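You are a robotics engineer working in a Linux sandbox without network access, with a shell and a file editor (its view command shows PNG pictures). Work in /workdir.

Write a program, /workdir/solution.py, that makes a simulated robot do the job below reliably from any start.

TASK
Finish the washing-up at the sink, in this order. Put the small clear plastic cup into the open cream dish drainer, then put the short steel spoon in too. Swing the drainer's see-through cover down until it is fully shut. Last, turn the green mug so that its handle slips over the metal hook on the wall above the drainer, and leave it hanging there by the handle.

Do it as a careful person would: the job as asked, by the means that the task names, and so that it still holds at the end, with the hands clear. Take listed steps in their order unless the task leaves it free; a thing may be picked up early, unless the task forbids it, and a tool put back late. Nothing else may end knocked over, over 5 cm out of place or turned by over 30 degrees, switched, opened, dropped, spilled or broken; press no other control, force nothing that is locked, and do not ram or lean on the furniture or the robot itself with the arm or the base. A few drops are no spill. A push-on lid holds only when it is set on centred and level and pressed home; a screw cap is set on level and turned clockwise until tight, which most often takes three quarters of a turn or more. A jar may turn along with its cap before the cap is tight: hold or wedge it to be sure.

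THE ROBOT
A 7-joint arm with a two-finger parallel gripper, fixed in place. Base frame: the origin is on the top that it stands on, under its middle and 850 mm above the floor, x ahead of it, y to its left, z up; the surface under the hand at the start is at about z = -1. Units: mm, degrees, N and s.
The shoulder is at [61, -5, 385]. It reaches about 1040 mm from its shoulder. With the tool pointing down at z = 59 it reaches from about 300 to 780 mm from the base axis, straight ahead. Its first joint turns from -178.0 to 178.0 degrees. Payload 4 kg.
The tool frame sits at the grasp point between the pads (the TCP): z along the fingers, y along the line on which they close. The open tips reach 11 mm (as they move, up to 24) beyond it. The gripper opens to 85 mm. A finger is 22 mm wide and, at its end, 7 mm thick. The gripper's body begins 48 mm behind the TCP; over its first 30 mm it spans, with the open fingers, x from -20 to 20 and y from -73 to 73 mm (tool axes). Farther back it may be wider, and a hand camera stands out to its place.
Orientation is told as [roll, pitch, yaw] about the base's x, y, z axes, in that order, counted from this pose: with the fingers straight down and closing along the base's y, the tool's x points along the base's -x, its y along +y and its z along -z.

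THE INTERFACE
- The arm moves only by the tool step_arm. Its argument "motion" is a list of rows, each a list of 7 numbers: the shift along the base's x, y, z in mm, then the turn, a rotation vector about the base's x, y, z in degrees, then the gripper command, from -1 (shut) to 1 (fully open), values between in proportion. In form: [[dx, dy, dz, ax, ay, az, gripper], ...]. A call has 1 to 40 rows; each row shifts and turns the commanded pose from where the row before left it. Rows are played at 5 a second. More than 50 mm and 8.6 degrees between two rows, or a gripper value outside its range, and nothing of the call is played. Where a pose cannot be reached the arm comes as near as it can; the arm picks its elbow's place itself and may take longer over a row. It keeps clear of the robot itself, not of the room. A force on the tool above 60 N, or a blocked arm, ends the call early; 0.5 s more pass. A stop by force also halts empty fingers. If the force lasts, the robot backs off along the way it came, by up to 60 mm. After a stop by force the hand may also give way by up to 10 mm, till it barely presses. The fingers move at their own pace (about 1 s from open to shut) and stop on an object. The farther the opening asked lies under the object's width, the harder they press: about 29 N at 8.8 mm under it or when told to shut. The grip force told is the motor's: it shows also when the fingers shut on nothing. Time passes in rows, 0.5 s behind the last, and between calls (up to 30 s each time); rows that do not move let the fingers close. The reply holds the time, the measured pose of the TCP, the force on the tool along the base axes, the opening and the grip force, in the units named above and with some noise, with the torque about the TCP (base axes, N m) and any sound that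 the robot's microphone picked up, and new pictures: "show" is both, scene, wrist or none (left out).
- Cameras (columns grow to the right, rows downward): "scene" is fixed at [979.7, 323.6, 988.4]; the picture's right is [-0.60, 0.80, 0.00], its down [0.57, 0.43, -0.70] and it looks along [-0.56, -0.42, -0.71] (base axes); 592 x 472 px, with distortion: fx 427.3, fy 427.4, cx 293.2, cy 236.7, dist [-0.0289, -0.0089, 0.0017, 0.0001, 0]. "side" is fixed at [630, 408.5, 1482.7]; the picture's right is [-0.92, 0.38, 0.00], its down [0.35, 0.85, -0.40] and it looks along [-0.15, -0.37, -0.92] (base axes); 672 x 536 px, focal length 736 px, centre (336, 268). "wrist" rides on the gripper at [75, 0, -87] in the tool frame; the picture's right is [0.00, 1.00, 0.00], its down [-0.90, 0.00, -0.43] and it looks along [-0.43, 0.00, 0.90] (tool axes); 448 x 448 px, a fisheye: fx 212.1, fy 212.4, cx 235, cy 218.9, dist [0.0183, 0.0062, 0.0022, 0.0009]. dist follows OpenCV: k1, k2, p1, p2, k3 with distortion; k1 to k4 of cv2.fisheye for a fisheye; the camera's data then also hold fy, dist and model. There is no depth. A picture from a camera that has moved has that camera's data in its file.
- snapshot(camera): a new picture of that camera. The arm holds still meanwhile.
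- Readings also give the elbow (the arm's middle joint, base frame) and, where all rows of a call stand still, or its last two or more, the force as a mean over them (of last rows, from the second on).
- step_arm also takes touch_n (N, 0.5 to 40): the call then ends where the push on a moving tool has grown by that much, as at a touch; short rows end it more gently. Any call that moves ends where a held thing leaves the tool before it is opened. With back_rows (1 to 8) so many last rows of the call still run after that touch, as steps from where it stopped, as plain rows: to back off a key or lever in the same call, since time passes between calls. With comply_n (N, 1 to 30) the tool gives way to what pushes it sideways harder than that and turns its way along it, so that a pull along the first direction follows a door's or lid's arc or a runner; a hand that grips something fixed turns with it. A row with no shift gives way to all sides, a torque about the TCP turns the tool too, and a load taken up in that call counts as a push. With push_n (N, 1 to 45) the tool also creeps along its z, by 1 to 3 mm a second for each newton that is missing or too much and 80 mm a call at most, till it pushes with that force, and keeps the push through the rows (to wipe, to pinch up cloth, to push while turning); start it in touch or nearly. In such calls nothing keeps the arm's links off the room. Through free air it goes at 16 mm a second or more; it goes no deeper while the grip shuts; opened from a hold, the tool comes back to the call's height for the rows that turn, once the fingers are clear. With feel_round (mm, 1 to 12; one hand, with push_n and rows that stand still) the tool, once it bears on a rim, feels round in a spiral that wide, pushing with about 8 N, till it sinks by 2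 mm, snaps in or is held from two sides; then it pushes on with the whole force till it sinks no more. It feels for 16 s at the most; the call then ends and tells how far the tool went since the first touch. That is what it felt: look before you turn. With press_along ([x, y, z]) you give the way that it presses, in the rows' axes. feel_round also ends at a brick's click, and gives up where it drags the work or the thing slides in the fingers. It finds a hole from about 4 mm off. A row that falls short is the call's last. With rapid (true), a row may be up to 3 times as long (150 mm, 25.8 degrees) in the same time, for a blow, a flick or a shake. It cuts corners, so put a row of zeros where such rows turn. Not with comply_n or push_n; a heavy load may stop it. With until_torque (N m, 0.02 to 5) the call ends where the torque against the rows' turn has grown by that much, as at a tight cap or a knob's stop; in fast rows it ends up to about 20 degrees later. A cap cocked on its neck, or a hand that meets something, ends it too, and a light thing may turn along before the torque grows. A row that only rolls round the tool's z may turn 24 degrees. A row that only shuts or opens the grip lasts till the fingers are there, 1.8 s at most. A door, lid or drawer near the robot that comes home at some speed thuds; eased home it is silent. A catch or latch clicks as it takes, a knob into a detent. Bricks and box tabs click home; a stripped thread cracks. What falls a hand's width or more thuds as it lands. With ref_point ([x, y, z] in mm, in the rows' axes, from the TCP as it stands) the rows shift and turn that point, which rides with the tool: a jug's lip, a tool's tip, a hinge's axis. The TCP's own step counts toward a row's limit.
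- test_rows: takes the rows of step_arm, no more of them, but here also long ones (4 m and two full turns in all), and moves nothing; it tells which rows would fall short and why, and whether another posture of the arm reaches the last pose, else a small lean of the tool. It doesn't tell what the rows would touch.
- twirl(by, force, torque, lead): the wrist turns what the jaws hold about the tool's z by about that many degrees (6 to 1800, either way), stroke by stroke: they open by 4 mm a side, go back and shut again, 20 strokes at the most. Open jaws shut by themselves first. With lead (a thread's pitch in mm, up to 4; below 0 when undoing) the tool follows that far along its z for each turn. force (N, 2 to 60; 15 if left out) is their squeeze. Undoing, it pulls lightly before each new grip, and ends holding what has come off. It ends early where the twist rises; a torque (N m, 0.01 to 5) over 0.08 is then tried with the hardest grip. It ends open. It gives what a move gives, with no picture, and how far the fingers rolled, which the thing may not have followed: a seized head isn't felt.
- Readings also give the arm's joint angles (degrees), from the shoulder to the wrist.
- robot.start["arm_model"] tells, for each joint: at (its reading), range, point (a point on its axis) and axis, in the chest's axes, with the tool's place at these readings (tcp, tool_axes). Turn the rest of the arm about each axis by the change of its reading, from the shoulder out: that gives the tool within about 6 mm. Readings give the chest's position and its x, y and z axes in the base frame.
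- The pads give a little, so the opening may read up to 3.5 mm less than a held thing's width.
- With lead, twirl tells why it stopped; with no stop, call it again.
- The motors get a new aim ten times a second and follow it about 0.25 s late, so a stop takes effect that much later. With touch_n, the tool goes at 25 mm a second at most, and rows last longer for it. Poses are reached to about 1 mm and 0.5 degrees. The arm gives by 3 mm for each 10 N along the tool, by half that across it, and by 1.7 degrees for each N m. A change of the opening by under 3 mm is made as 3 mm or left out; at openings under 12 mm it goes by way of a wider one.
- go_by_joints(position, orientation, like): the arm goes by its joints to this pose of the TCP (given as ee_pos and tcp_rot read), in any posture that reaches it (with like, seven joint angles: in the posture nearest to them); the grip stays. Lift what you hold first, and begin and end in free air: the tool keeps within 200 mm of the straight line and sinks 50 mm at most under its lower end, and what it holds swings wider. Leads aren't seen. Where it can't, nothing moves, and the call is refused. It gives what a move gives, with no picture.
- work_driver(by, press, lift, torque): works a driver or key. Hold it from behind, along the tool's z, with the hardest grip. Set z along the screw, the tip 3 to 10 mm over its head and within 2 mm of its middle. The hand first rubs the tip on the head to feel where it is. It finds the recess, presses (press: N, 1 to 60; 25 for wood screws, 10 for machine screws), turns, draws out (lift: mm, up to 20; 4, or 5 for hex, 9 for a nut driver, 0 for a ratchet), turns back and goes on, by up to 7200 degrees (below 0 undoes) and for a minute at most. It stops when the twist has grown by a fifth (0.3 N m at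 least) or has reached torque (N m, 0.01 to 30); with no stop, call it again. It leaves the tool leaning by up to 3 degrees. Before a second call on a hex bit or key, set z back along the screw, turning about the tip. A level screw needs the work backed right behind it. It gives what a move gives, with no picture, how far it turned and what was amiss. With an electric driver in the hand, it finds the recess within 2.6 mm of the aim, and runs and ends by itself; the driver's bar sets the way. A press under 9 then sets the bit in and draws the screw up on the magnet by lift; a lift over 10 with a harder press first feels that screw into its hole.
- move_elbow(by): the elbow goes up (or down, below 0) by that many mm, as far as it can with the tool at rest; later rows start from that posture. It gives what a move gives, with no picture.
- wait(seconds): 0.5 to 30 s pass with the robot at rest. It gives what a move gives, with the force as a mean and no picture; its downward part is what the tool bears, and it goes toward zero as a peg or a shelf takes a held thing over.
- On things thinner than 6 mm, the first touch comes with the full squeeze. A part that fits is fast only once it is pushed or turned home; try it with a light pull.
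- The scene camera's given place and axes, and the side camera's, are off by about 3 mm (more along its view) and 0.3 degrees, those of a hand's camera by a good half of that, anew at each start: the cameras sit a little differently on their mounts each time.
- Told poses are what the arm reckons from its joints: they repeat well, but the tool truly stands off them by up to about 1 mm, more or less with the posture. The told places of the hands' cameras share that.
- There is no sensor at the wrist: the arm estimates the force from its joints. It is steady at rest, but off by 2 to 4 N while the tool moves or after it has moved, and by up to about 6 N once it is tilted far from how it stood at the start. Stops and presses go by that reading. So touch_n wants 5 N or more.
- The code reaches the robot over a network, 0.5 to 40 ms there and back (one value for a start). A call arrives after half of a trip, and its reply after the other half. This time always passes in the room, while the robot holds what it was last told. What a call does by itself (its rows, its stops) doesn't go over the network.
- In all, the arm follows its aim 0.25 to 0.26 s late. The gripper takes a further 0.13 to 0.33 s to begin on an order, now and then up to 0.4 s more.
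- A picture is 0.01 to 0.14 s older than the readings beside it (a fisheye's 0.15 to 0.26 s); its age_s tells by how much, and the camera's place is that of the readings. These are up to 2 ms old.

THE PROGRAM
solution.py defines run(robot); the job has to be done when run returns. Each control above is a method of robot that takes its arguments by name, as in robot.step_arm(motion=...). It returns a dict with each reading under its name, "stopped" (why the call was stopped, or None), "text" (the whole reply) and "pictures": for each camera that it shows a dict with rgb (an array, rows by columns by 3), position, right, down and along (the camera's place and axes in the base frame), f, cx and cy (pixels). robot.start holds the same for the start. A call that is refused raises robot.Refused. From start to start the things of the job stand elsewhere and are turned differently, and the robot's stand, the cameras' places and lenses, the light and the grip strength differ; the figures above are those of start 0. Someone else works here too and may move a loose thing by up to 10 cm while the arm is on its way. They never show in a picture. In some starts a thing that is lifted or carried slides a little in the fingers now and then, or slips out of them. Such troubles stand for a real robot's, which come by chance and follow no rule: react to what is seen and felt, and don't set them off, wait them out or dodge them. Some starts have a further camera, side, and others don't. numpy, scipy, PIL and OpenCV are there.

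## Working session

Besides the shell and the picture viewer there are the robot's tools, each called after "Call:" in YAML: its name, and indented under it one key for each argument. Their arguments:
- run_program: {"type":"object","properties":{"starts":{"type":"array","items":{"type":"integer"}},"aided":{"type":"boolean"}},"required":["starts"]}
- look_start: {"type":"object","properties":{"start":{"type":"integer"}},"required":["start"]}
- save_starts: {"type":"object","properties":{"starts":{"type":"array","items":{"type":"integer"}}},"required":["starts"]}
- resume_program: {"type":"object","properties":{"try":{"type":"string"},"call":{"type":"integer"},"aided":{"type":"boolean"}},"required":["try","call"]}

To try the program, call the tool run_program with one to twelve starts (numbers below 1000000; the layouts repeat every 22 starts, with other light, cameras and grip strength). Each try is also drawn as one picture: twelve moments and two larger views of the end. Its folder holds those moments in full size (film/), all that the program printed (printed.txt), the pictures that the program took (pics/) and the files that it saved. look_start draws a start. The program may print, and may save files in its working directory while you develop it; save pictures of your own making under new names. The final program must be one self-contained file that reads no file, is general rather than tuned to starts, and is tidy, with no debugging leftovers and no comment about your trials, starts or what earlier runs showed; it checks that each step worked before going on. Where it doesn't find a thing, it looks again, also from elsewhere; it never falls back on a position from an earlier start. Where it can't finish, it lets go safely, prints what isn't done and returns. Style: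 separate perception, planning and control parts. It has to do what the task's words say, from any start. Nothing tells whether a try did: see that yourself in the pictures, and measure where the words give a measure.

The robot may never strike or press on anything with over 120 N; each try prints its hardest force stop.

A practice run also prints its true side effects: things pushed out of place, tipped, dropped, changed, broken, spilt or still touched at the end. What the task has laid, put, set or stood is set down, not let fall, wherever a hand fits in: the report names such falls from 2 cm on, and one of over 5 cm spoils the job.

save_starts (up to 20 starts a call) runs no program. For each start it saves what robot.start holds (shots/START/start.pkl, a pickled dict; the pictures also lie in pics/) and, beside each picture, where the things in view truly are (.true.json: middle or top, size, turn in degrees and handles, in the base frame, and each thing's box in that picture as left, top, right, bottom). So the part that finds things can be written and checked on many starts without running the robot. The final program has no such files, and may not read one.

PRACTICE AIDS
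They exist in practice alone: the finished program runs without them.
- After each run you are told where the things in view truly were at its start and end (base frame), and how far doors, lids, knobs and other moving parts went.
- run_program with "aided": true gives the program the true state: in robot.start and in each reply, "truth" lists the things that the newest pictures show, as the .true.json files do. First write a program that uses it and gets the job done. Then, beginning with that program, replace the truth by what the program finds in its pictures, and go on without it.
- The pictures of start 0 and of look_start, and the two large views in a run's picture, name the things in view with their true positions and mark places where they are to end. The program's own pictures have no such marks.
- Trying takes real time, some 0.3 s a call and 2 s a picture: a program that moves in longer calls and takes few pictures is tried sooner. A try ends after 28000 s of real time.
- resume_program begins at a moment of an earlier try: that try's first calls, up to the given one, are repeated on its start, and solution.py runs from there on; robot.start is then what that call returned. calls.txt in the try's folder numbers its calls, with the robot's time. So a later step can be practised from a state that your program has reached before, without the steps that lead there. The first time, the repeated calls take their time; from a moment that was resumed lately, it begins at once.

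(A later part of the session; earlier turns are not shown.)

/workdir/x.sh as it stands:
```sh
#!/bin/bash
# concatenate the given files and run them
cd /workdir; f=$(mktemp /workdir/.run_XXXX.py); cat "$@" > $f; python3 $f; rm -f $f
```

View /workdir/view/a.png

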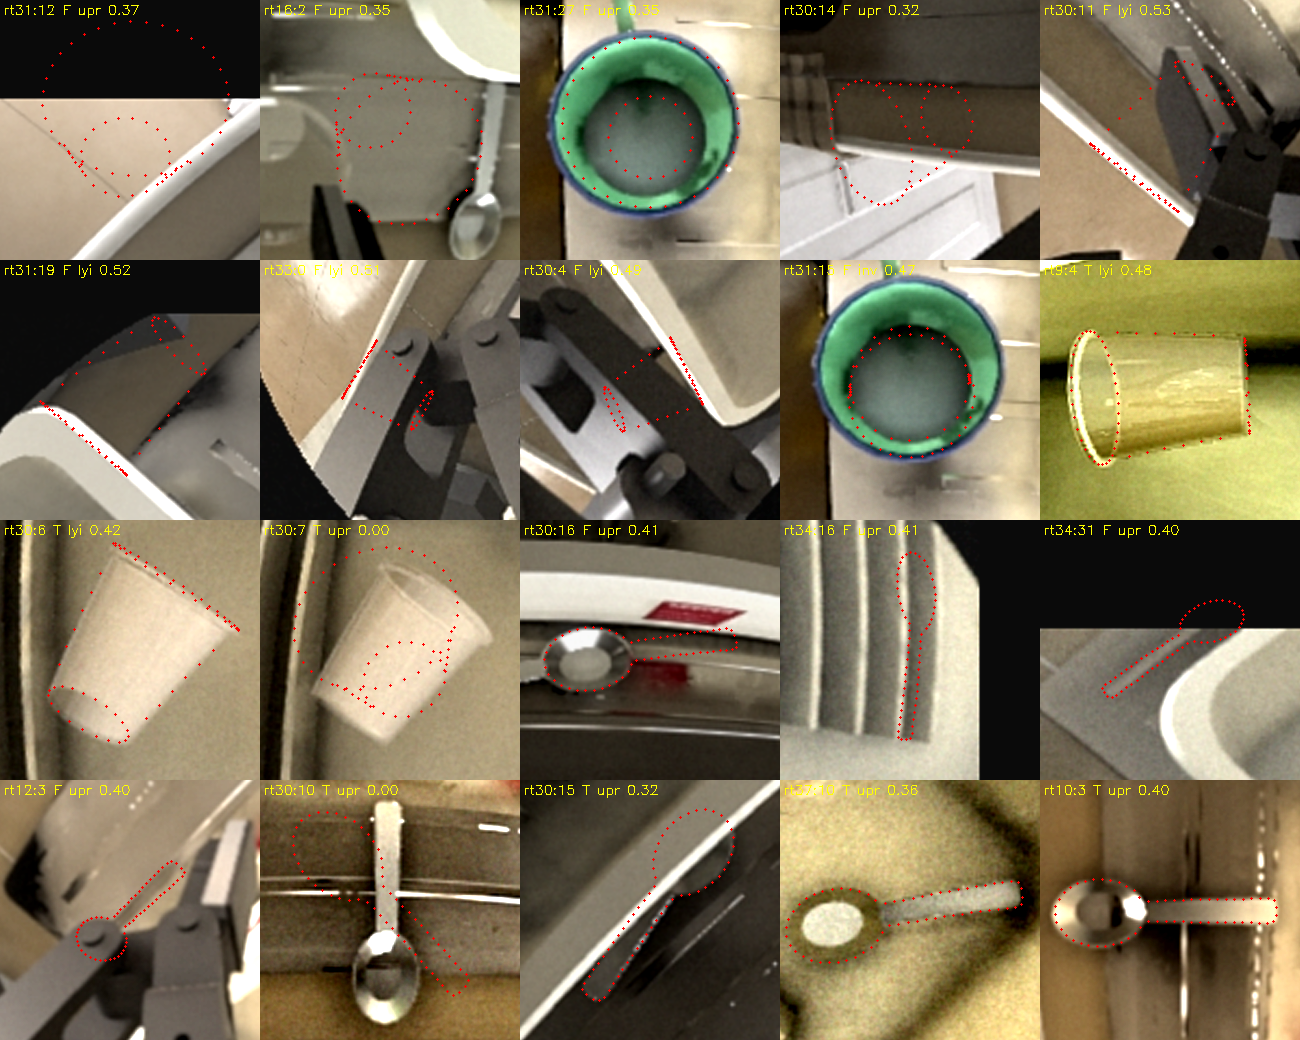

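```bash
cd /workdir && ls && wc -l src/*.py && cat build.sh P.sh MM.sh
```

```text
M.sh
MM.sh
P.sh
all.txt
build.sh
dev
mk.sh
mont.py
mt.py
pics
runs
shots
solution.py
src
start0
tr.py
util.py
view
x.sh
  114 src/0_common.py
   31 src/1_shapes.py
  309 src/2_perception.py
  190 src/2b_things.py
  325 src/3_planning.py
  194 src/3b_plans.py
   92 src/4_control.py
  326 src/5_task.py
 1581 total
#!/bin/bash
# build.sh [extra files]: join the parts into solution.py
cd /workdir; python3 - "$@" <<'P'
import sys,glob
parts=[open(f).read().strip('\n') for f in sorted(glob.glob('src/*.py'))+sys.argv[1:]]
open('solution.py','w').write('\n\n\n'.join(parts)+'\n')
P
python3 -c "import solution"; wc -l solution.py
#!/bin/bash
cd /workdir; ./x.sh src/0_common.py src/1_shapes.py src/2*.py src/3_planning.py src/3b_plans.py dev/data.py "$@"
#!/bin/bash
# MM.sh 'kwargs' : mock on all layouts with both cores
cd /workdir; (./M.sh "for i in range(0,22,2): trial(i,$1)" > /tmp/m0.txt &  ./M.sh "for i in range(1,22,2): trial(i,$1)" > /tmp/m1.txt; wait); cat /tmp/m0.txt /tmp/m1.txt | sort -n | sed 's/  */ /g; s/\. / /g; s/\.\]/]/g' > /tmp/m.txt; echo "clean: $(grep -c '\[\]$' /tmp/m.txt)"; grep -v '\[\]$' /tmp/m.txt | cut -c1-400
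```

```bash
cd /workdir && cat src/0_common.py src/1_shapes.py src/2_perception.py
```

```text
"""Washing-up at the sink: cup and spoon into the drainer, cover shut, mug onto its hook.

Lengths are in mm, angles in degrees, forces in N. Poses are 4x4 matrices in the base frame.
The drainer's own frame lies on the counter under the middle of the cover's hinge:
x along the hinge (towards the ribs), y out of the drainer's front, z up.
"""
import contextlib
import itertools
from dataclasses import dataclass, replace

import cv2
import numpy as np
from scipy.spatial.transform import Rotation

# ======================================================================================
# Geometry
# ======================================================================================

X, Y, Z = np.eye(3)


class Trouble(Exception):
    """A step did not work out."""


class Impasse(Trouble):
    """A step found no way to go on."""


def unit(v):
    v = np.asarray(v, float)
    return v / np.linalg.norm(v, axis=-1, keepdims=True)


def heading(angle):
    """Level unit vector(s) at this angle from x."""
    a = np.radians(angle)
    return np.stack([np.cos(a), np.sin(a), np.zeros_like(a)], -1)


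def bearing(v):
    return np.degrees(np.arctan2(v[1], v[0]))


def wrap(angle):
    return (angle + 180) % 360 - 180


def shift(*offset):
    pose = np.eye(4)
    pose[:3, 3] = np.hstack(offset)
    return pose


def raised(pose, height):
    return shift(0, 0, height) @ pose


def backed(pose, length):
    return pose @ shift(0, 0, -length)


def turn(axis, angle, about=(0, 0, 0)):
    pose = np.eye(4)
    pose[:3, :3] = Rotation.from_rotvec(unit(axis) * angle, degrees=True).as_matrix()
    pose[:3, 3] = about - pose[:3, :3] @ about
    return pose


def frame(origin, z, x):
    """The pose at origin with this z axis and its x axis as near to x as can be."""
    z = unit(z)
    x = unit(x - z * np.dot(x, z))
    pose = shift(origin)
    pose[:3, :3] = np.column_stack([x, np.cross(z, x), z])
    return pose


def standing(x, y, z, yaw):
    return shift(x, y, z) @ turn(Z, yaw)


def invert(pose):
    return np.linalg.inv(pose)


def apply(pose, points):
    return np.asarray(points, float) @ pose[:3, :3].T + pose[:3, 3]


def difference(a, b):
    """Shift and rotation vector that take pose a to pose b."""
    return b[:3, 3] - a[:3, 3], Rotation.from_matrix(b[:3, :3] @ a[:3, :3].T).as_rotvec(degrees=True)


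def distance(a, b):
    """How far two poses are apart, in mm and in degrees."""
    move, spin = difference(a, b)
    return np.linalg.norm(move), np.linalg.norm(spin)


def subdivide(poses, step, angle):
    """The poses after the first, with so many more between them that no gap exceeds step or angle."""
    result = []
    for a, b in zip(poses, poses[1:]):
        move, spin = difference(a, b)
        count = max(1, int(np.ceil(max(np.linalg.norm(move) / step, np.linalg.norm(spin) / angle))))
        for part in np.arange(1, count + 1) / count:
            pose = shift(a[:3, 3] + part * move)
            pose[:3, :3] = Rotation.from_rotvec(part * spin, degrees=True).as_matrix() @ a[:3, :3]
            result.append(pose)
    return result


# ======================================================================================
# Shapes of the things and of the hand
# ======================================================================================

COUNTER_Z = 3.0
TUB_RIM_Z, TUB_FLOOR_Z = 127.0, 18.0
TUB_RIM = (198.0, -163.0, 223.0, 52.0)          # half width, back, front, corner radius
TUB_RIM_WIDTH = 14.5
RIBS_X, RIBS_Y, RIBS_Z = 0.5 + 33.7 * np.arange(5), (-90.0, 145.0), 51.0
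HINGE = np.array([0.0, 0.0, 279.0])
COVER_OPEN = 112.0
COVER_PROFILE = [(0, 279), (120, 274), (175, 246), (208, 195), (212, 130)]      # (y, z) when shut
TAB = np.array([0.0, 222.0, 133.0])             # middle of the cover's white tab when shut
TAB_SIZE = (100.0, 24.0, 5.0)

CUP_HEIGHT, CUP_TOP_R, CUP_FOOT_R = 81.0, 36.7, 24.5
MUG_HEIGHT, MUG_R, MUG_BODY_R = 78.0, 39.0, 37.0
MUG_HANDLE = [(40, 0, 66.5), (54, 0, 66), (63.5, 0, 60), (66.5, 0, 50), (65.5, 0, 30), (57.5, 0, 20), (40, 0, 13.5)]
HOOK_WIRE = [(0, 10.5, 553), (0, 10.5, 497), (0, 22, 485), (0, 33, 486), (0, 41.5, 495), (0, 42.5, 512)]
WALL_BEHIND_HINGE = 175.0

FINGER_REACH = 24.0                             # the shut fingers' tips beyond the TCP
FULL_OPENING = 85.0
CAMERA_IN_TOOL = frame((75, 0, -87), (-0.43, 0, 0.903), X)


def cover_pose(angle):
    """The motion, in the drainer's frame, that opens the shut cover by this angle."""
    return turn(X, angle, HINGE)


# ======================================================================================
# Perception
# ======================================================================================

class View:
    """A picture with its camera, and the fields of edges and colours that things are told by."""

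    def __init__(self, picture, balls=()):
        self.eye = np.array(picture["position"], float)
        self.axes = np.array([picture[name] for name in ("right", "down", "along")], float)
        self.focal = np.float32([picture["f"], picture.get("fy", picture["f"])])
        self.middle = np.float32([picture["cx"], picture["cy"]])
        self.dist = np.float32(picture["dist"] if picture.get("dist") is not None else np.zeros(5))
        self.fisheye = picture.get("model") == "fisheye"
        rgb = picture["rgb"].astype(np.float32)
        self.clear = self.clear_pixels(rgb.shape[:2], balls)
        self.colour = cv2.GaussianBlur(rgb, (0, 0), 0.8)
        self.light = np.log(self.colour.mean(2) + 8)
        self.green = self.greenness()
        sharp = self.edge_field()
        self.edges = [cv2.GaussianBlur(np.dstack([sharp, self.clear]), (0, 0), blur) for blur in (0.8, 2.2)]

    def clear_pixels(self, size, balls):
        """1 where the picture shows the room, 0 on the robot and outside the lens's circle."""
        clear = np.ones(size, np.float32)
        if self.fisheye:
            rows, columns = np.indices(size)
            clear *= np.hypot(columns - size[1] / 2, rows - size[0] / 2) < 0.52 * size[0]
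        for *centre, radius in balls:
            ray = centre - self.eye
            length = np.linalg.norm(ray)
            if length > 1.2 * radius and ray @ self.axes[2] > 0.2 * length:
                circle = heading(np.arange(0, 360, 22.5)) * radius / np.sqrt(1 - (radius / length) ** 2)
                corners = self.pixels(apply(frame(centre, ray, self.axes[0]), circle))
                cv2.fillConvexPoly(clear, np.round(corners).astype(np.int32), 0)
        return clear

    def greenness(self):
        """Near 1 on the mug's colour, whatever the camera's colour cast."""
        logs = np.log(self.colour + 8)
        logs -= np.median(logs[::4, ::4][self.clear[::4, ::4] > 0], axis=0)
        excess = logs[..., 1] - 0.75 * logs[..., 0] - 0.25 * logs[..., 2]
        return np.clip((excess - 0.14) / 0.12, 0, 1) * self.clear

    def edge_field(self):
        """Direction of the edge at each pixel as a doubled angle; near unit length where it stands out of the grain."""
        root = np.sqrt(self.colour + 4)
        red, green, blue = cv2.split(root)
        channels = cv2.merge([(red + green + blue) / 3, 0.5 * (red - green), 0.35 * (green - blue)])
        dx, dy = cv2.Scharr(channels, -1, 1, 0), cv2.Scharr(channels, -1, 0, 1)
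        xx, yy, xy = (cv2.GaussianBlur((a * b).sum(2), (0, 0), 0.8) for a, b in ((dx, dx), (dy, dy), (dx, dy)))
        grain = np.percentile((xx + yy)[::3, ::3][self.clear[::3, ::3] > 0], 25)
        shading = sum((cv2.GaussianBlur(slope, (0, 0), 3) ** 2).sum(2) for slope in (dx, dy))
        return np.dstack([yy - xx, -2 * xy]) * (self.clear / (xx + yy + 2 * shading + 0.8 * grain))[..., None]

    def pixels(self, points):
        """Column and row of each point."""
        return np.stack(self.lens(*np.moveaxis((points - self.eye) @ self.axes.T, -1, 0)), -1)

    def lens(self, x, y, z):
        """Column and row of points given in the camera's own axes."""
        k = self.dist
        if self.fisheye:
            spread = np.sqrt(x * x + y * y + 1e-9)
            angle = np.arctan2(spread, z)
            square = angle * angle
            scale = angle * (1 + square * (k[0] + square * (k[1] + square * (k[2] + square * k[3])))) / spread
            a, b = x * scale, y * scale
        else:
            depth = np.maximum(z, 1)
            a, b = np.clip(x / depth, -1.2, 1.2), np.clip(y / depth, -1.2, 1.2)
            square = a * a + b * b
            scale = 1 + square * (k[0] + square * (k[1] + square * k[4])) + 2 * (k[2] * b + k[3] * a)
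            a, b = a * scale + k[3] * square, b * scale + k[2] * square
        return self.focal[0] * a + self.middle[0], self.focal[1] * b + self.middle[1]

    def relative(self, poses):
        """Turns and shifts from the poses' frames into the camera's, and the camera's place in those frames."""
        offsets = poses[:, :3, 3] - self.eye
        eyes = -np.einsum("mij,mi->mj", poses[:, :3, :3], offsets)
        return np.float32(self.axes @ poses[:, :3, :3]), np.float32(offsets @ self.axes.T)[..., None], np.float32(eyes)

    def read(self, field, poses, points):
        """The field's values (poses, points) where a thing's points appear; 0 outside the picture."""
        turns, shifts, _ = self.relative(poses)
        return cv2.remap(field, *self.lens(*np.moveaxis(turns @ np.float32(points).T + shifts, 1, 0)), cv2.INTER_LINEAR)

    def support(self, poses, outline, blurred=False):
        """How well the picture's edges run along an outline at each of the poses, from -1 to 1."""
        turns, shifts, eyes = self.relative(poses)
        points, tangents, weights = outline(eyes)
        points = turns @ np.swapaxes(points, -1, -2) + shifts
        ahead = points + turns @ np.swapaxes(tangents, -1, -2)
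        (column, row), (next_column, next_row) = (self.lens(*np.moveaxis(p, 1, 0)) for p in (points, ahead))
        dx, dy = next_column - column, next_row - row
        field = cv2.remap(self.edges[blurred], column, row, cv2.INTER_LINEAR)
        share = weights / (dx * dx + dy * dy + 1e-6)
        cosines, sines = share * (dx * dx - dy * dy), share * 2 * dx * dy
        total = weights.sum(-1)
        agreement = (cosines * field[..., 0] + sines * field[..., 1]).sum(-1)
        mean = (weights[..., None] * field).sum(-2)
        streaks = (cosines.sum(-1) * mean[:, 0] + sines.sum(-1) * mean[:, 1]) / total
        return (agreement - 0.5 * streaks) / np.maximum(mean[:, 2], 0.7 * total)


# An outline is a function of the camera's places (m, 3) in the thing's frame that gives
# points (m, k, 3), their tangents (m, k, 3) and their weights (m, k); m may be left out.

def ring(radius, height, count, weight=1.0):
    angles = np.arange(count) * 360 / count
    return radius * heading(angles) + height * Z, heading(angles + 90), np.full(count, weight)


def stroke(corners, step, weight=1.0):
    """Evenly spread points along a line through these corners."""
    corners = np.array(corners, float)
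    run = np.r_[0, np.cumsum(np.linalg.norm(np.diff(corners, axis=0), axis=1))]
    marks = np.linspace(0, run[-1], max(1, round(run[-1] / step)) + 1)
    ends = np.stack([np.interp(marks, run, axis) for axis in corners.T], -1)
    return (ends[1:] + ends[:-1]) / 2, unit(np.diff(ends, axis=0)), np.full(len(ends) - 1, weight)


def rectangle(middle, first, second):
    return [middle + a * first / 2 + b * second / 2 for a, b in ((1, 1), (-1, 1), (-1, -1), (1, -1), (1, 1))]


def rim_line(inset):
    half, back, front, radius = TUB_RIM
    centres = [(half - radius, front - radius), (radius - half, front - radius),
               (radius - half, back + radius), (half - radius, back + radius)]
    line = [(*centre, TUB_RIM_Z) + (radius - inset) * heading(90 * quarter + angle)
            for quarter, centre in enumerate(centres) for angle in range(0, 91, 15)]
    return line + line[:1]


def flanks(eyes, foot, top, height, weight, count=6):
    """The two lines along which a cone is seen edge-on."""
    aside = np.hypot(eyes[:, 0], eyes[:, 1]) + 1e-6
    graze = (foot + (top - foot) * eyes[:, 2] / height) / aside
    sides = heading(bearing(eyes.T)[:, None] + np.outer(np.degrees(np.arccos(np.clip(graze, -1, 1))), np.float32([1, -1])))
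    runs = np.repeat((top - foot) * sides + np.float32(height * Z), count, 1)
    parts = np.tile(np.linspace(0.2, 0.8, count, dtype=np.float32), 2)[:, None]
    slant = np.minimum(1.5 * aside / np.hypot(aside, eyes[:, 2] - height / 2), 1)
    weights = np.repeat((weight * slant * (np.abs(graze) < 0.95))[:, None], 2 * count, 1)
    return np.repeat(foot * sides, count, 1) + parts * runs, runs / height, weights


def tube(eyes, line, radius):
    """The two edges of a round rod along a line."""
    middle, along, weights = line
    across = np.cross(along, unit(eyes[:, None] - middle))
    slant = np.linalg.norm(across, axis=-1) + 1e-6
    return [(middle + side * across / slant[..., None], along, weights * slant ** 2) for side in (-radius, radius)]


def joined(eyes, *lines):
    points, tangents, weights = zip(*lines)
    return [np.concatenate([np.broadcast_to(np.float32(part), (len(eyes),) + part.shape[-rank:]) for part in parts], 1)
            for parts, rank in ((points, 2), (tangents, 2), (weights, 1))]


def fixed(*lines):
    """The outline of lines that look the same from everywhere."""
    arrays = [np.float32(np.concatenate(parts)) for parts in zip(*lines)]
    return lambda eyes: arrays


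def cup_outline(eyes):
    return joined(eyes, ring(CUP_TOP_R, CUP_HEIGHT - 1, 36), ring(CUP_FOOT_R, 1, 20, 0.8),
                  flanks(eyes, CUP_FOOT_R, CUP_TOP_R - 1.2, CUP_HEIGHT, 1.0))


def behind_mug(points, eyes):
    """Whether the mug's body hides these points."""
    rays = eyes[:, None] - points
    level = (rays[..., :2] ** 2).sum(-1) + 1e-6
    middle = -(points[..., :2] * rays[..., :2]).sum(-1) / level
    half = np.sqrt(np.maximum(middle ** 2 - ((points[..., :2] ** 2).sum(-1) - MUG_BODY_R ** 2) / level, 0))
    ends = np.sort([(z - points[..., 2]) / (rays[..., 2] + 1e-6) for z in (0, MUG_HEIGHT)], axis=0)
    return np.maximum(np.maximum(middle - half, ends[0]), 0.01) < np.minimum(middle + half, ends[1])


def mug_outline(eyes):
    floor, floor_along, floor_weights = ring(MUG_BODY_R - 2, 5, 24, 0.5)
    rays = eyes[:, None] - floor
    mouth = floor + rays * ((MUG_HEIGHT - 5) / np.maximum(rays[..., 2:], 1))
    foot, foot_along, foot_weights = ring(MUG_BODY_R, 2, 24, 0.5)
    handle, along, weights = stroke(MUG_HANDLE, 6)
    return joined(eyes, ring(MUG_R, MUG_HEIGHT, 40), flanks(eyes, MUG_BODY_R, MUG_BODY_R, MUG_HEIGHT, 0.5),
                  (floor, floor_along, floor_weights * (np.hypot(mouth[..., 0], mouth[..., 1]) < MUG_R - 4)),
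                  (foot, foot_along, foot_weights * ~behind_mug(1.04 * foot, eyes)),
                  *tube(eyes, (handle, along, weights * ~behind_mug(handle, eyes)), 3.5))


def hook_outline(eyes):
    return joined(eyes, *tube(eyes, stroke(HOOK_WIRE, 5), 1.2), stroke(rectangle((0, 2, 561.5), 71 * X, 74.5 * Z), 7),
                  stroke(rectangle((0, 7, 558), 27 * X, 27 * Z), 6))


SPOON_OUTLINE = fixed(stroke([(15, 6, 9), (-63, 7.5, 3), (-63, -7.5, 3), (15, -6, 9)], 5),
                      stroke((41.5, 0, 11) + heading(np.linspace(-160, 160, 25)) * (27.5, 20, 0), 5))
RIM_OUTLINE = fixed(stroke(rim_line(TUB_RIM_WIDTH / 2), 36))
DRAINER_OUTLINE = fixed(stroke(rim_line(0), 18), stroke(rim_line(TUB_RIM_WIDTH), 18),
                        *(stroke([(x, y, RIBS_Z) for y in RIBS_Y], 24, 1.5) for x in RIBS_X))
COVER_OUTLINE = fixed(stroke(rectangle(TAB, TAB_SIZE[0] * X, TAB_SIZE[1] * Y), 6),
                      *(stroke([(x, 0, 140), (x, 0, 240)], 12) for x in (-183, 183)))
TAB_EDGE = fixed(*(stroke([TAB + (x, y, 2.5) for x in (-44, 44)], 8) for y in (10, 14)))
BESIDE_TAB_EDGE = fixed(*(stroke([TAB + (x, y, 2.5) for x in ends], 8) for *ends, y in ((-44, 44, 3), (-100, -56, 12), (56, 100, 12))))


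def nudges(steps):
    """Poses from rows of shifts and rotation vectors."""
    poses = np.tile(np.eye(4), (len(steps), 1, 1))
    poses[:, :3, 3] = steps[:, :3]
    poses[:, :3, :3] = Rotation.from_rotvec(steps[:, 3:], degrees=True).as_matrix()
    return poses


def lattice(xs, ys, zs=(0,), yaws=(0,)):
    """Level poses for all combinations of these values."""
    return nudges(np.stack([a.ravel() for a in np.meshgrid(xs, ys, zs, 0.0, 0.0, yaws)], 1))


def backing(views, outline, blurred=False):
    """A score for poses: the outline's mean support in these views."""
    def score(poses):
        batches = np.array_split(poses, 1 + len(poses) // 4000)
        return np.mean([np.concatenate([view.support(batch, outline, blurred) for batch in batches]) for view in views], 0)
    return score


def peaks(poses, scores, count, apart):
    """The best poses that differ from one another in place or heading."""
    scores, found = scores.copy(), []
    while len(found) < count and np.isfinite(scores).any():
        found.append(poses[scores.argmax()])
        near = np.linalg.norm(poses[:, :3, 3] - found[-1][:3, 3], axis=1) < apart
        scores[near & (poses[:, :3, 0] @ found[-1][:3, 0] > 0.8)] = -np.inf
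    return found


def climb(score, pose, spread, pivot=None, caution=0.0, rounds=7, count=56):
    """The best-scoring pose near this one, and its score.

    spread tells how far it may well be off along and about the pivot's axes; caution prices going that far.
    """
    random = np.random.default_rng(0)
    pivot = pose if pivot is None else pivot
    rest = invert(pivot) @ pose
    mean, scatter = np.zeros(6), np.eye(6)
    for _ in range(rounds):
        steps = (mean + random.normal(size=(count, 6)) @ np.linalg.cholesky(scatter).T) * np.greater(spread, 0)
        worth = score(pivot @ nudges(steps * spread) @ rest) - caution * (steps ** 2).sum(1)
        best = steps[np.argsort(-worth)[:count // 7]]
        mean, scatter = best.mean(0), 0.75 * np.cov(best.T) + 0.25 * scatter + 1e-6 * np.eye(6)
    found = pivot @ nudges(mean[None] * spread) @ rest
    return found[0], float(score(found)[0])


def best_fit(fits):
    return max(fits, key=lambda fit: fit[1], default=(None, -1.0))


def search(views, outline, poses, spread, count=4):
    """The outline's best fit at or near any of these poses, and its score."""
    starts = peaks(poses, backing(views, outline, True)(poses), count, 25)
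    return best_fit(climb(backing(views, outline), start, spread) for start in starts)


def find_drainer(view):
    """The drainer's frame, anywhere within the arm's reach, and its score."""
    middles = lattice(np.arange(-300, 900, 14), np.arange(-800, 800, 14), yaws=range(0, 90, 5))
    middles = middles[np.abs(np.linalg.norm(middles[:, :2, 3], axis=1) - 550) < 300]
    hinge = shift(0, -(TUB_RIM[1] + TUB_RIM[2]) / 2, 0)
    starts = peaks(middles, backing([view], RIM_OUTLINE, True)(middles @ hinge), 4, 40)
    rough = [climb(backing([view], DRAINER_OUTLINE, True), start @ turn(Z, quarter) @ hinge, (8, 8, 0, 0, 0, 2.5), rounds=5)
             for start in starts for quarter in (0, 90, 180, 270)]
    return search([view], DRAINER_OUTLINE, np.array([pose for pose, _ in rough]), (4, 4, 0, 0, 0, 1), 6)


def find_open_cover(view, drainer):
    """The angle at which the cover's tab shows as a bright plate, and its score."""
    angles = np.arange(20, 126, 0.5)
    poses = np.array([drainer @ cover_pose(angle) for angle in angles])
    patches = [((-40, 0, 40), (-5, 5)), ((-66, -62), (-5, 0, 5)), ((62, 66), (-5, 0, 5)),
               ((-40, 0, 40), (-24, -20)), ((-40, 0, 40), (20, 24))]
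    plate, *around = (view.read(view.light, poses, TAB + lattice(*patch)[:, :3, 3]).mean(1) for patch in patches)
    scores = view.support(poses, COVER_OUTLINE) + np.clip(plate - np.max(around, 0), -0.3, 0.3)
    return angles[scores.argmax()], scores.max()


def find_low_cover(view, drainer):
    """The angle of a shut or nearly shut cover whose tab is seen from above, and its score."""
    angles = np.arange(-1, 20, 0.2)
    poses = np.array([drainer @ cover_pose(angle) for angle in angles])
    scores = view.support(poses, TAB_EDGE) - view.support(poses, BESIDE_TAB_EDGE)
    return angles[scores.argmax()], scores.max()


def find_hook(view, drainer):
    """The hook's frame, anywhere on the wall above the drainer, and its score."""
    wall = drainer @ shift(0, -WALL_BEHIND_HINGE, 0)
    return search([view], hook_outline, wall @ lattice(np.arange(-260, 260, 4), 0, np.arange(-120, 120, 4)), (3, 0, 3, 0, 0, 0))


def refine_hook(views, hook):
    """The hook's frame from close views on it, and its score."""
    steps = np.arange(-30, 31, 3)
    return search(views, hook_outline, hook @ lattice(steps, steps, steps), (2, 2, 2, 0, 0, 0))
```

```bash
cd /workdir && cat src/2b_things.py
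```

```text
@dataclass
class Kind:
    """How a loose thing looks and lies. A rest is its pose in a level frame, with the headings worth trying."""

    outline: object
    rests: dict
    core: np.ndarray
    green: bool
    sure: float


@dataclass
class Thing:
    """A loose thing as it was found: its place is a level frame on the surface under it."""

    name: str
    rest: str
    place: np.ndarray
    score: float

    @property
    def lie(self):
        return KINDS[self.name].rests[self.rest][0]

    @property
    def pose(self):
        return self.place @ self.lie


def on_its_side(foot, top, height, roll=0.0):
    """A vessel lying with its mouth towards x."""
    taper = np.degrees(np.arctan2(top - foot, height))
    return shift(-height / 2, 0, 0) @ turn(Y, 90 - taper) @ shift(-foot, 0, 0) @ turn(Z, roll)


def on_its_head(height):
    return turn(X, 180, height / 2 * Z)


KINDS = {
    "cup": Kind(cup_outline, {"upright": (np.eye(4), [0]), "inverted": (on_its_head(CUP_HEIGHT), [0]),
                              "lying": (on_its_side(CUP_FOOT_R, CUP_TOP_R + 1, CUP_HEIGHT), range(0, 360, 12))},
                np.vstack([ring(18, 30, 4)[0], ring(31, 68, 8)[0]]), False, 0.34),
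    "spoon": Kind(SPOON_OUTLINE, {"upright": (np.eye(4), range(0, 360, 8))},
                  np.array([(x, 0, 8) for x in (-40, 0, 40)]), False, 0.42),
    "mug": Kind(mug_outline, {"upright": (np.eye(4), range(0, 360, 8)), "inverted": (on_its_head(MUG_HEIGHT), range(0, 360, 8)),
                              "lying left": (on_its_side(MUG_BODY_R, MUG_R + 2, MUG_HEIGHT, 58), range(0, 360, 8)),
                              "lying right": (on_its_side(MUG_BODY_R, MUG_R + 2, MUG_HEIGHT, -58), range(0, 360, 8))},
                ring(31, 68, 12)[0], True, 0.62),
}


def in_tub(spots):
    """Whether spots in the drainer's frame lie within the rim."""
    half, back, front, _ = TUB_RIM
    return (np.abs(spots[..., 0]) < half) & (spots[..., 1] > back) & (spots[..., 1] < front)


def open_spots(drainer, eye, step):
    """Level frames on the counter, the tub's floor and its ribs that the tub's wall does not hide from the eye."""
    frames = lattice(np.arange(-330, 420, step), np.arange(-150, 430, step))
    x, y = frames[:, :2, 3].T
    inside = (np.abs(x) < 150) & (y > -105) & (y < 175)
    frames[:, 2, 3] = np.where(inside, np.where(x < RIBS_X[0] - 12, TUB_FLOOR_Z, RIBS_Z), COUNTER_Z)
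    eye, tops = apply(invert(drainer), eye), frames[:, :3, 3] + 15 * Z
    at_rim = tops + (eye - tops) * (TUB_RIM_Z - tops[:, 2:]) / (eye[2] - tops[:, 2:])
    beside = (np.abs(x) > 185) | (y > 205)
    return drainer @ frames[np.where(in_tub(at_rim), inside, beside)]


def handle_contrast(view, poses):
    """How much greener the picture is along the mug's handle than to both sides of it."""
    line = stroke([(45, 0, 66.5)] + MUG_HANDLE[1:-1], 5)[0]
    on, left, right = (view.read(view.green, poses, line + side * Y) for side in (0, -11, 11))
    return (on - np.maximum(left, right)).clip(0).mean(1)


def likeness(views, kind, blurred=False):
    """A score for poses of a thing, from its outline and its colour."""
    edges = backing(views, kind.outline, blurred)

    def colour(view, poses):
        green = view.read(view.green, poses, kind.core).mean(1)
        return 0.15 * green + 0.25 * handle_contrast(view, poses) if kind.green else -0.4 * green
    return lambda poses: edges(poses) + np.mean([colour(view, poses) for view in views], 0)


def fit_thing(views, thing, caution=0.0, swivel=3.0):
    """The thing at the nearby place that fits the views best."""
    kind = KINDS[thing.name]
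    spread = (3, 3, 0, 0, 0, swivel * (len(kind.rests[thing.rest][1]) > 1))
    pose, score = climb(likeness(views, kind), thing.pose, spread, thing.place, caution)
    return replace(thing, place=pose @ invert(thing.lie), score=score)


def candidates(view, drainer, name, rest):
    """The few places in this view that look most like the thing in this rest."""
    kind = KINDS[name]
    lie, yaws = kind.rests[rest]
    spots = open_spots(drainer, view.eye, 5)
    clear, green = (view.read(field, spots @ lie, kind.core).mean(1) for field in (view.clear, view.green))
    likely = spots[(clear > 0.5) & ((green > 0.3) == kind.green)]
    if not len(likely):
        return []
    places = (likely[:, None] @ lattice(0, 0, yaws=yaws)).reshape(-1, 4, 4)
    scores = np.concatenate([likeness([view], kind, True)(part @ lie) for part in np.array_split(places, 1 + len(places) // 30000)])
    return [Thing(name, rest, place, 0.0) for place in peaks(places, scores - rib_handicap(places), 6, 20)]


def rib_handicap(places):
    """The ribs' many edges flatter any outline that is laid on them."""
    return 0.1 * (places[..., 2, 3] > (TUB_FLOOR_Z + RIBS_Z) / 2)


def find_thing(views, drainer, name, rests, lenience=1.0):
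    """The best match for a thing in one of these rests, or None if that is not good enough."""
    finds = [fit_thing(views, thing) for view in views for rest in rests for thing in candidates(view, drainer, name, rest)]
    thing, score = best_fit((thing, thing.score - rib_handicap(thing.place)) for thing in finds)
    return thing if score > lenience * KINDS[name].sure else None


def track_thing(view, thing, reach):
    """The thing if it still is within reach of its place and turned much as it was, else None."""
    kind, steps = KINDS[thing.name], np.arange(-reach, reach + 1, 3)
    places = thing.place @ lattice(steps, steps)
    starts = peaks(places, likeness([view], kind, True)(places @ thing.lie), 3, 6)
    found = max((fit_thing([view], replace(thing, place=place), 0.003, 1.2) for place in starts), key=lambda fit: fit.score)
    return found if found.score > 0.8 * kind.sure else None


def find_mug_grip(view, tool, grip):
    """The tool's pose in the frame of the mug that it holds, or None if the mug is not seen in the hand."""
    kind, mug = KINDS["mug"], tool @ invert(grip)
    rough = [climb(likeness([view], kind, True), tool @ turn(Y, pivot) @ invert(grip), (3, 2, 3, 3, 5, 4), tool, 0.004)[0]
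             for pivot in (-14, 0, 14)]
    fits = [climb(likeness([view], kind), start, (2, 2, 2, 3, 3, 3), tool, 0.002, 10, 112) for start in [mug] + rough]
    pose, score = best_fit((pose, score - 0.003 * distance(pose, mug)[1]) for pose, score in fits)
    return invert(pose) @ tool if score > 0.35 else None


def mug_hangs(view, hook):
    """Whether the mug's green fills the room just under the hook."""
    steps = (-15, 0, 15)
    return view.read(view.green, hook[None], lattice(steps, 40, np.add(steps, 441))[:, :3, 3]).mean() > 0.4


class Room:
    """What is known of the drainer, its cover, the hook and the loose things."""

    def __init__(self):
        self.drainer = self.hook = self.cover_angle = None
        self.sightings = []
        self.things = {}

    def take_overview(self, views):
        """Learns what it can from one view of each camera; the hand's camera tells the drainer's place best."""
        fits = [(view, *find_drainer(view)) for view in sorted(views, key=lambda view: not view.fisheye)]
        seen = [(view, drainer) for view, drainer, score in fits if score > 0.45]
        if seen and self.drainer is None:
            self.drainer = seen[0][1]
            self.sightings = [self.drainer]
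        seen = [(view, drainer, self.drainer @ invert(drainer)) for view, drainer in seen if not view.fisheye]
        angle, score = best_fit(find_open_cover(view, drainer) for view, drainer, _ in seen)
        self.cover_angle = angle if score > 0.62 else None
        for view, drainer, mend in seen:
            hook, score = find_hook(view, drainer)
            if score > 0.3 and self.hook is None:
                self.hook = mend @ hook
        for name, (view, drainer, mend) in itertools.product(("mug", "cup"), seen):
            thing = None if name in self.things else find_thing([view], drainer, name, ["upright"], 0.7)
            if thing and all(distance(thing.place, other.place)[0] > 60 for other in self.things.values()):
                self.things[name] = replace(thing, place=mend @ thing.place)

    def watch_drainer(self, view):
        """The drainer's frame as this view shows it. Each view of all of it goes into the mean that is kept."""
        pose, score = climb(backing([view], DRAINER_OUTLINE), self.drainer, (3, 3, 0, 0, 0, 0.8))
        if score < 0.48:
            pose, score = find_drainer(view)
        if score < 0.48:
            return self.drainer
        self.sightings = [pose] + [earlier for earlier in self.sightings[:3] if distance(earlier, pose)[0] < 18]
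        mean = np.mean(self.sightings, 0)
        self.drainer = frame(mean[:3, 3], Z, mean[:3, 0])
        return pose

    def spot(self, thing):
        """Where a thing is in the drainer's frame."""
        return apply(invert(self.drainer), thing.place[:3, 3])
```

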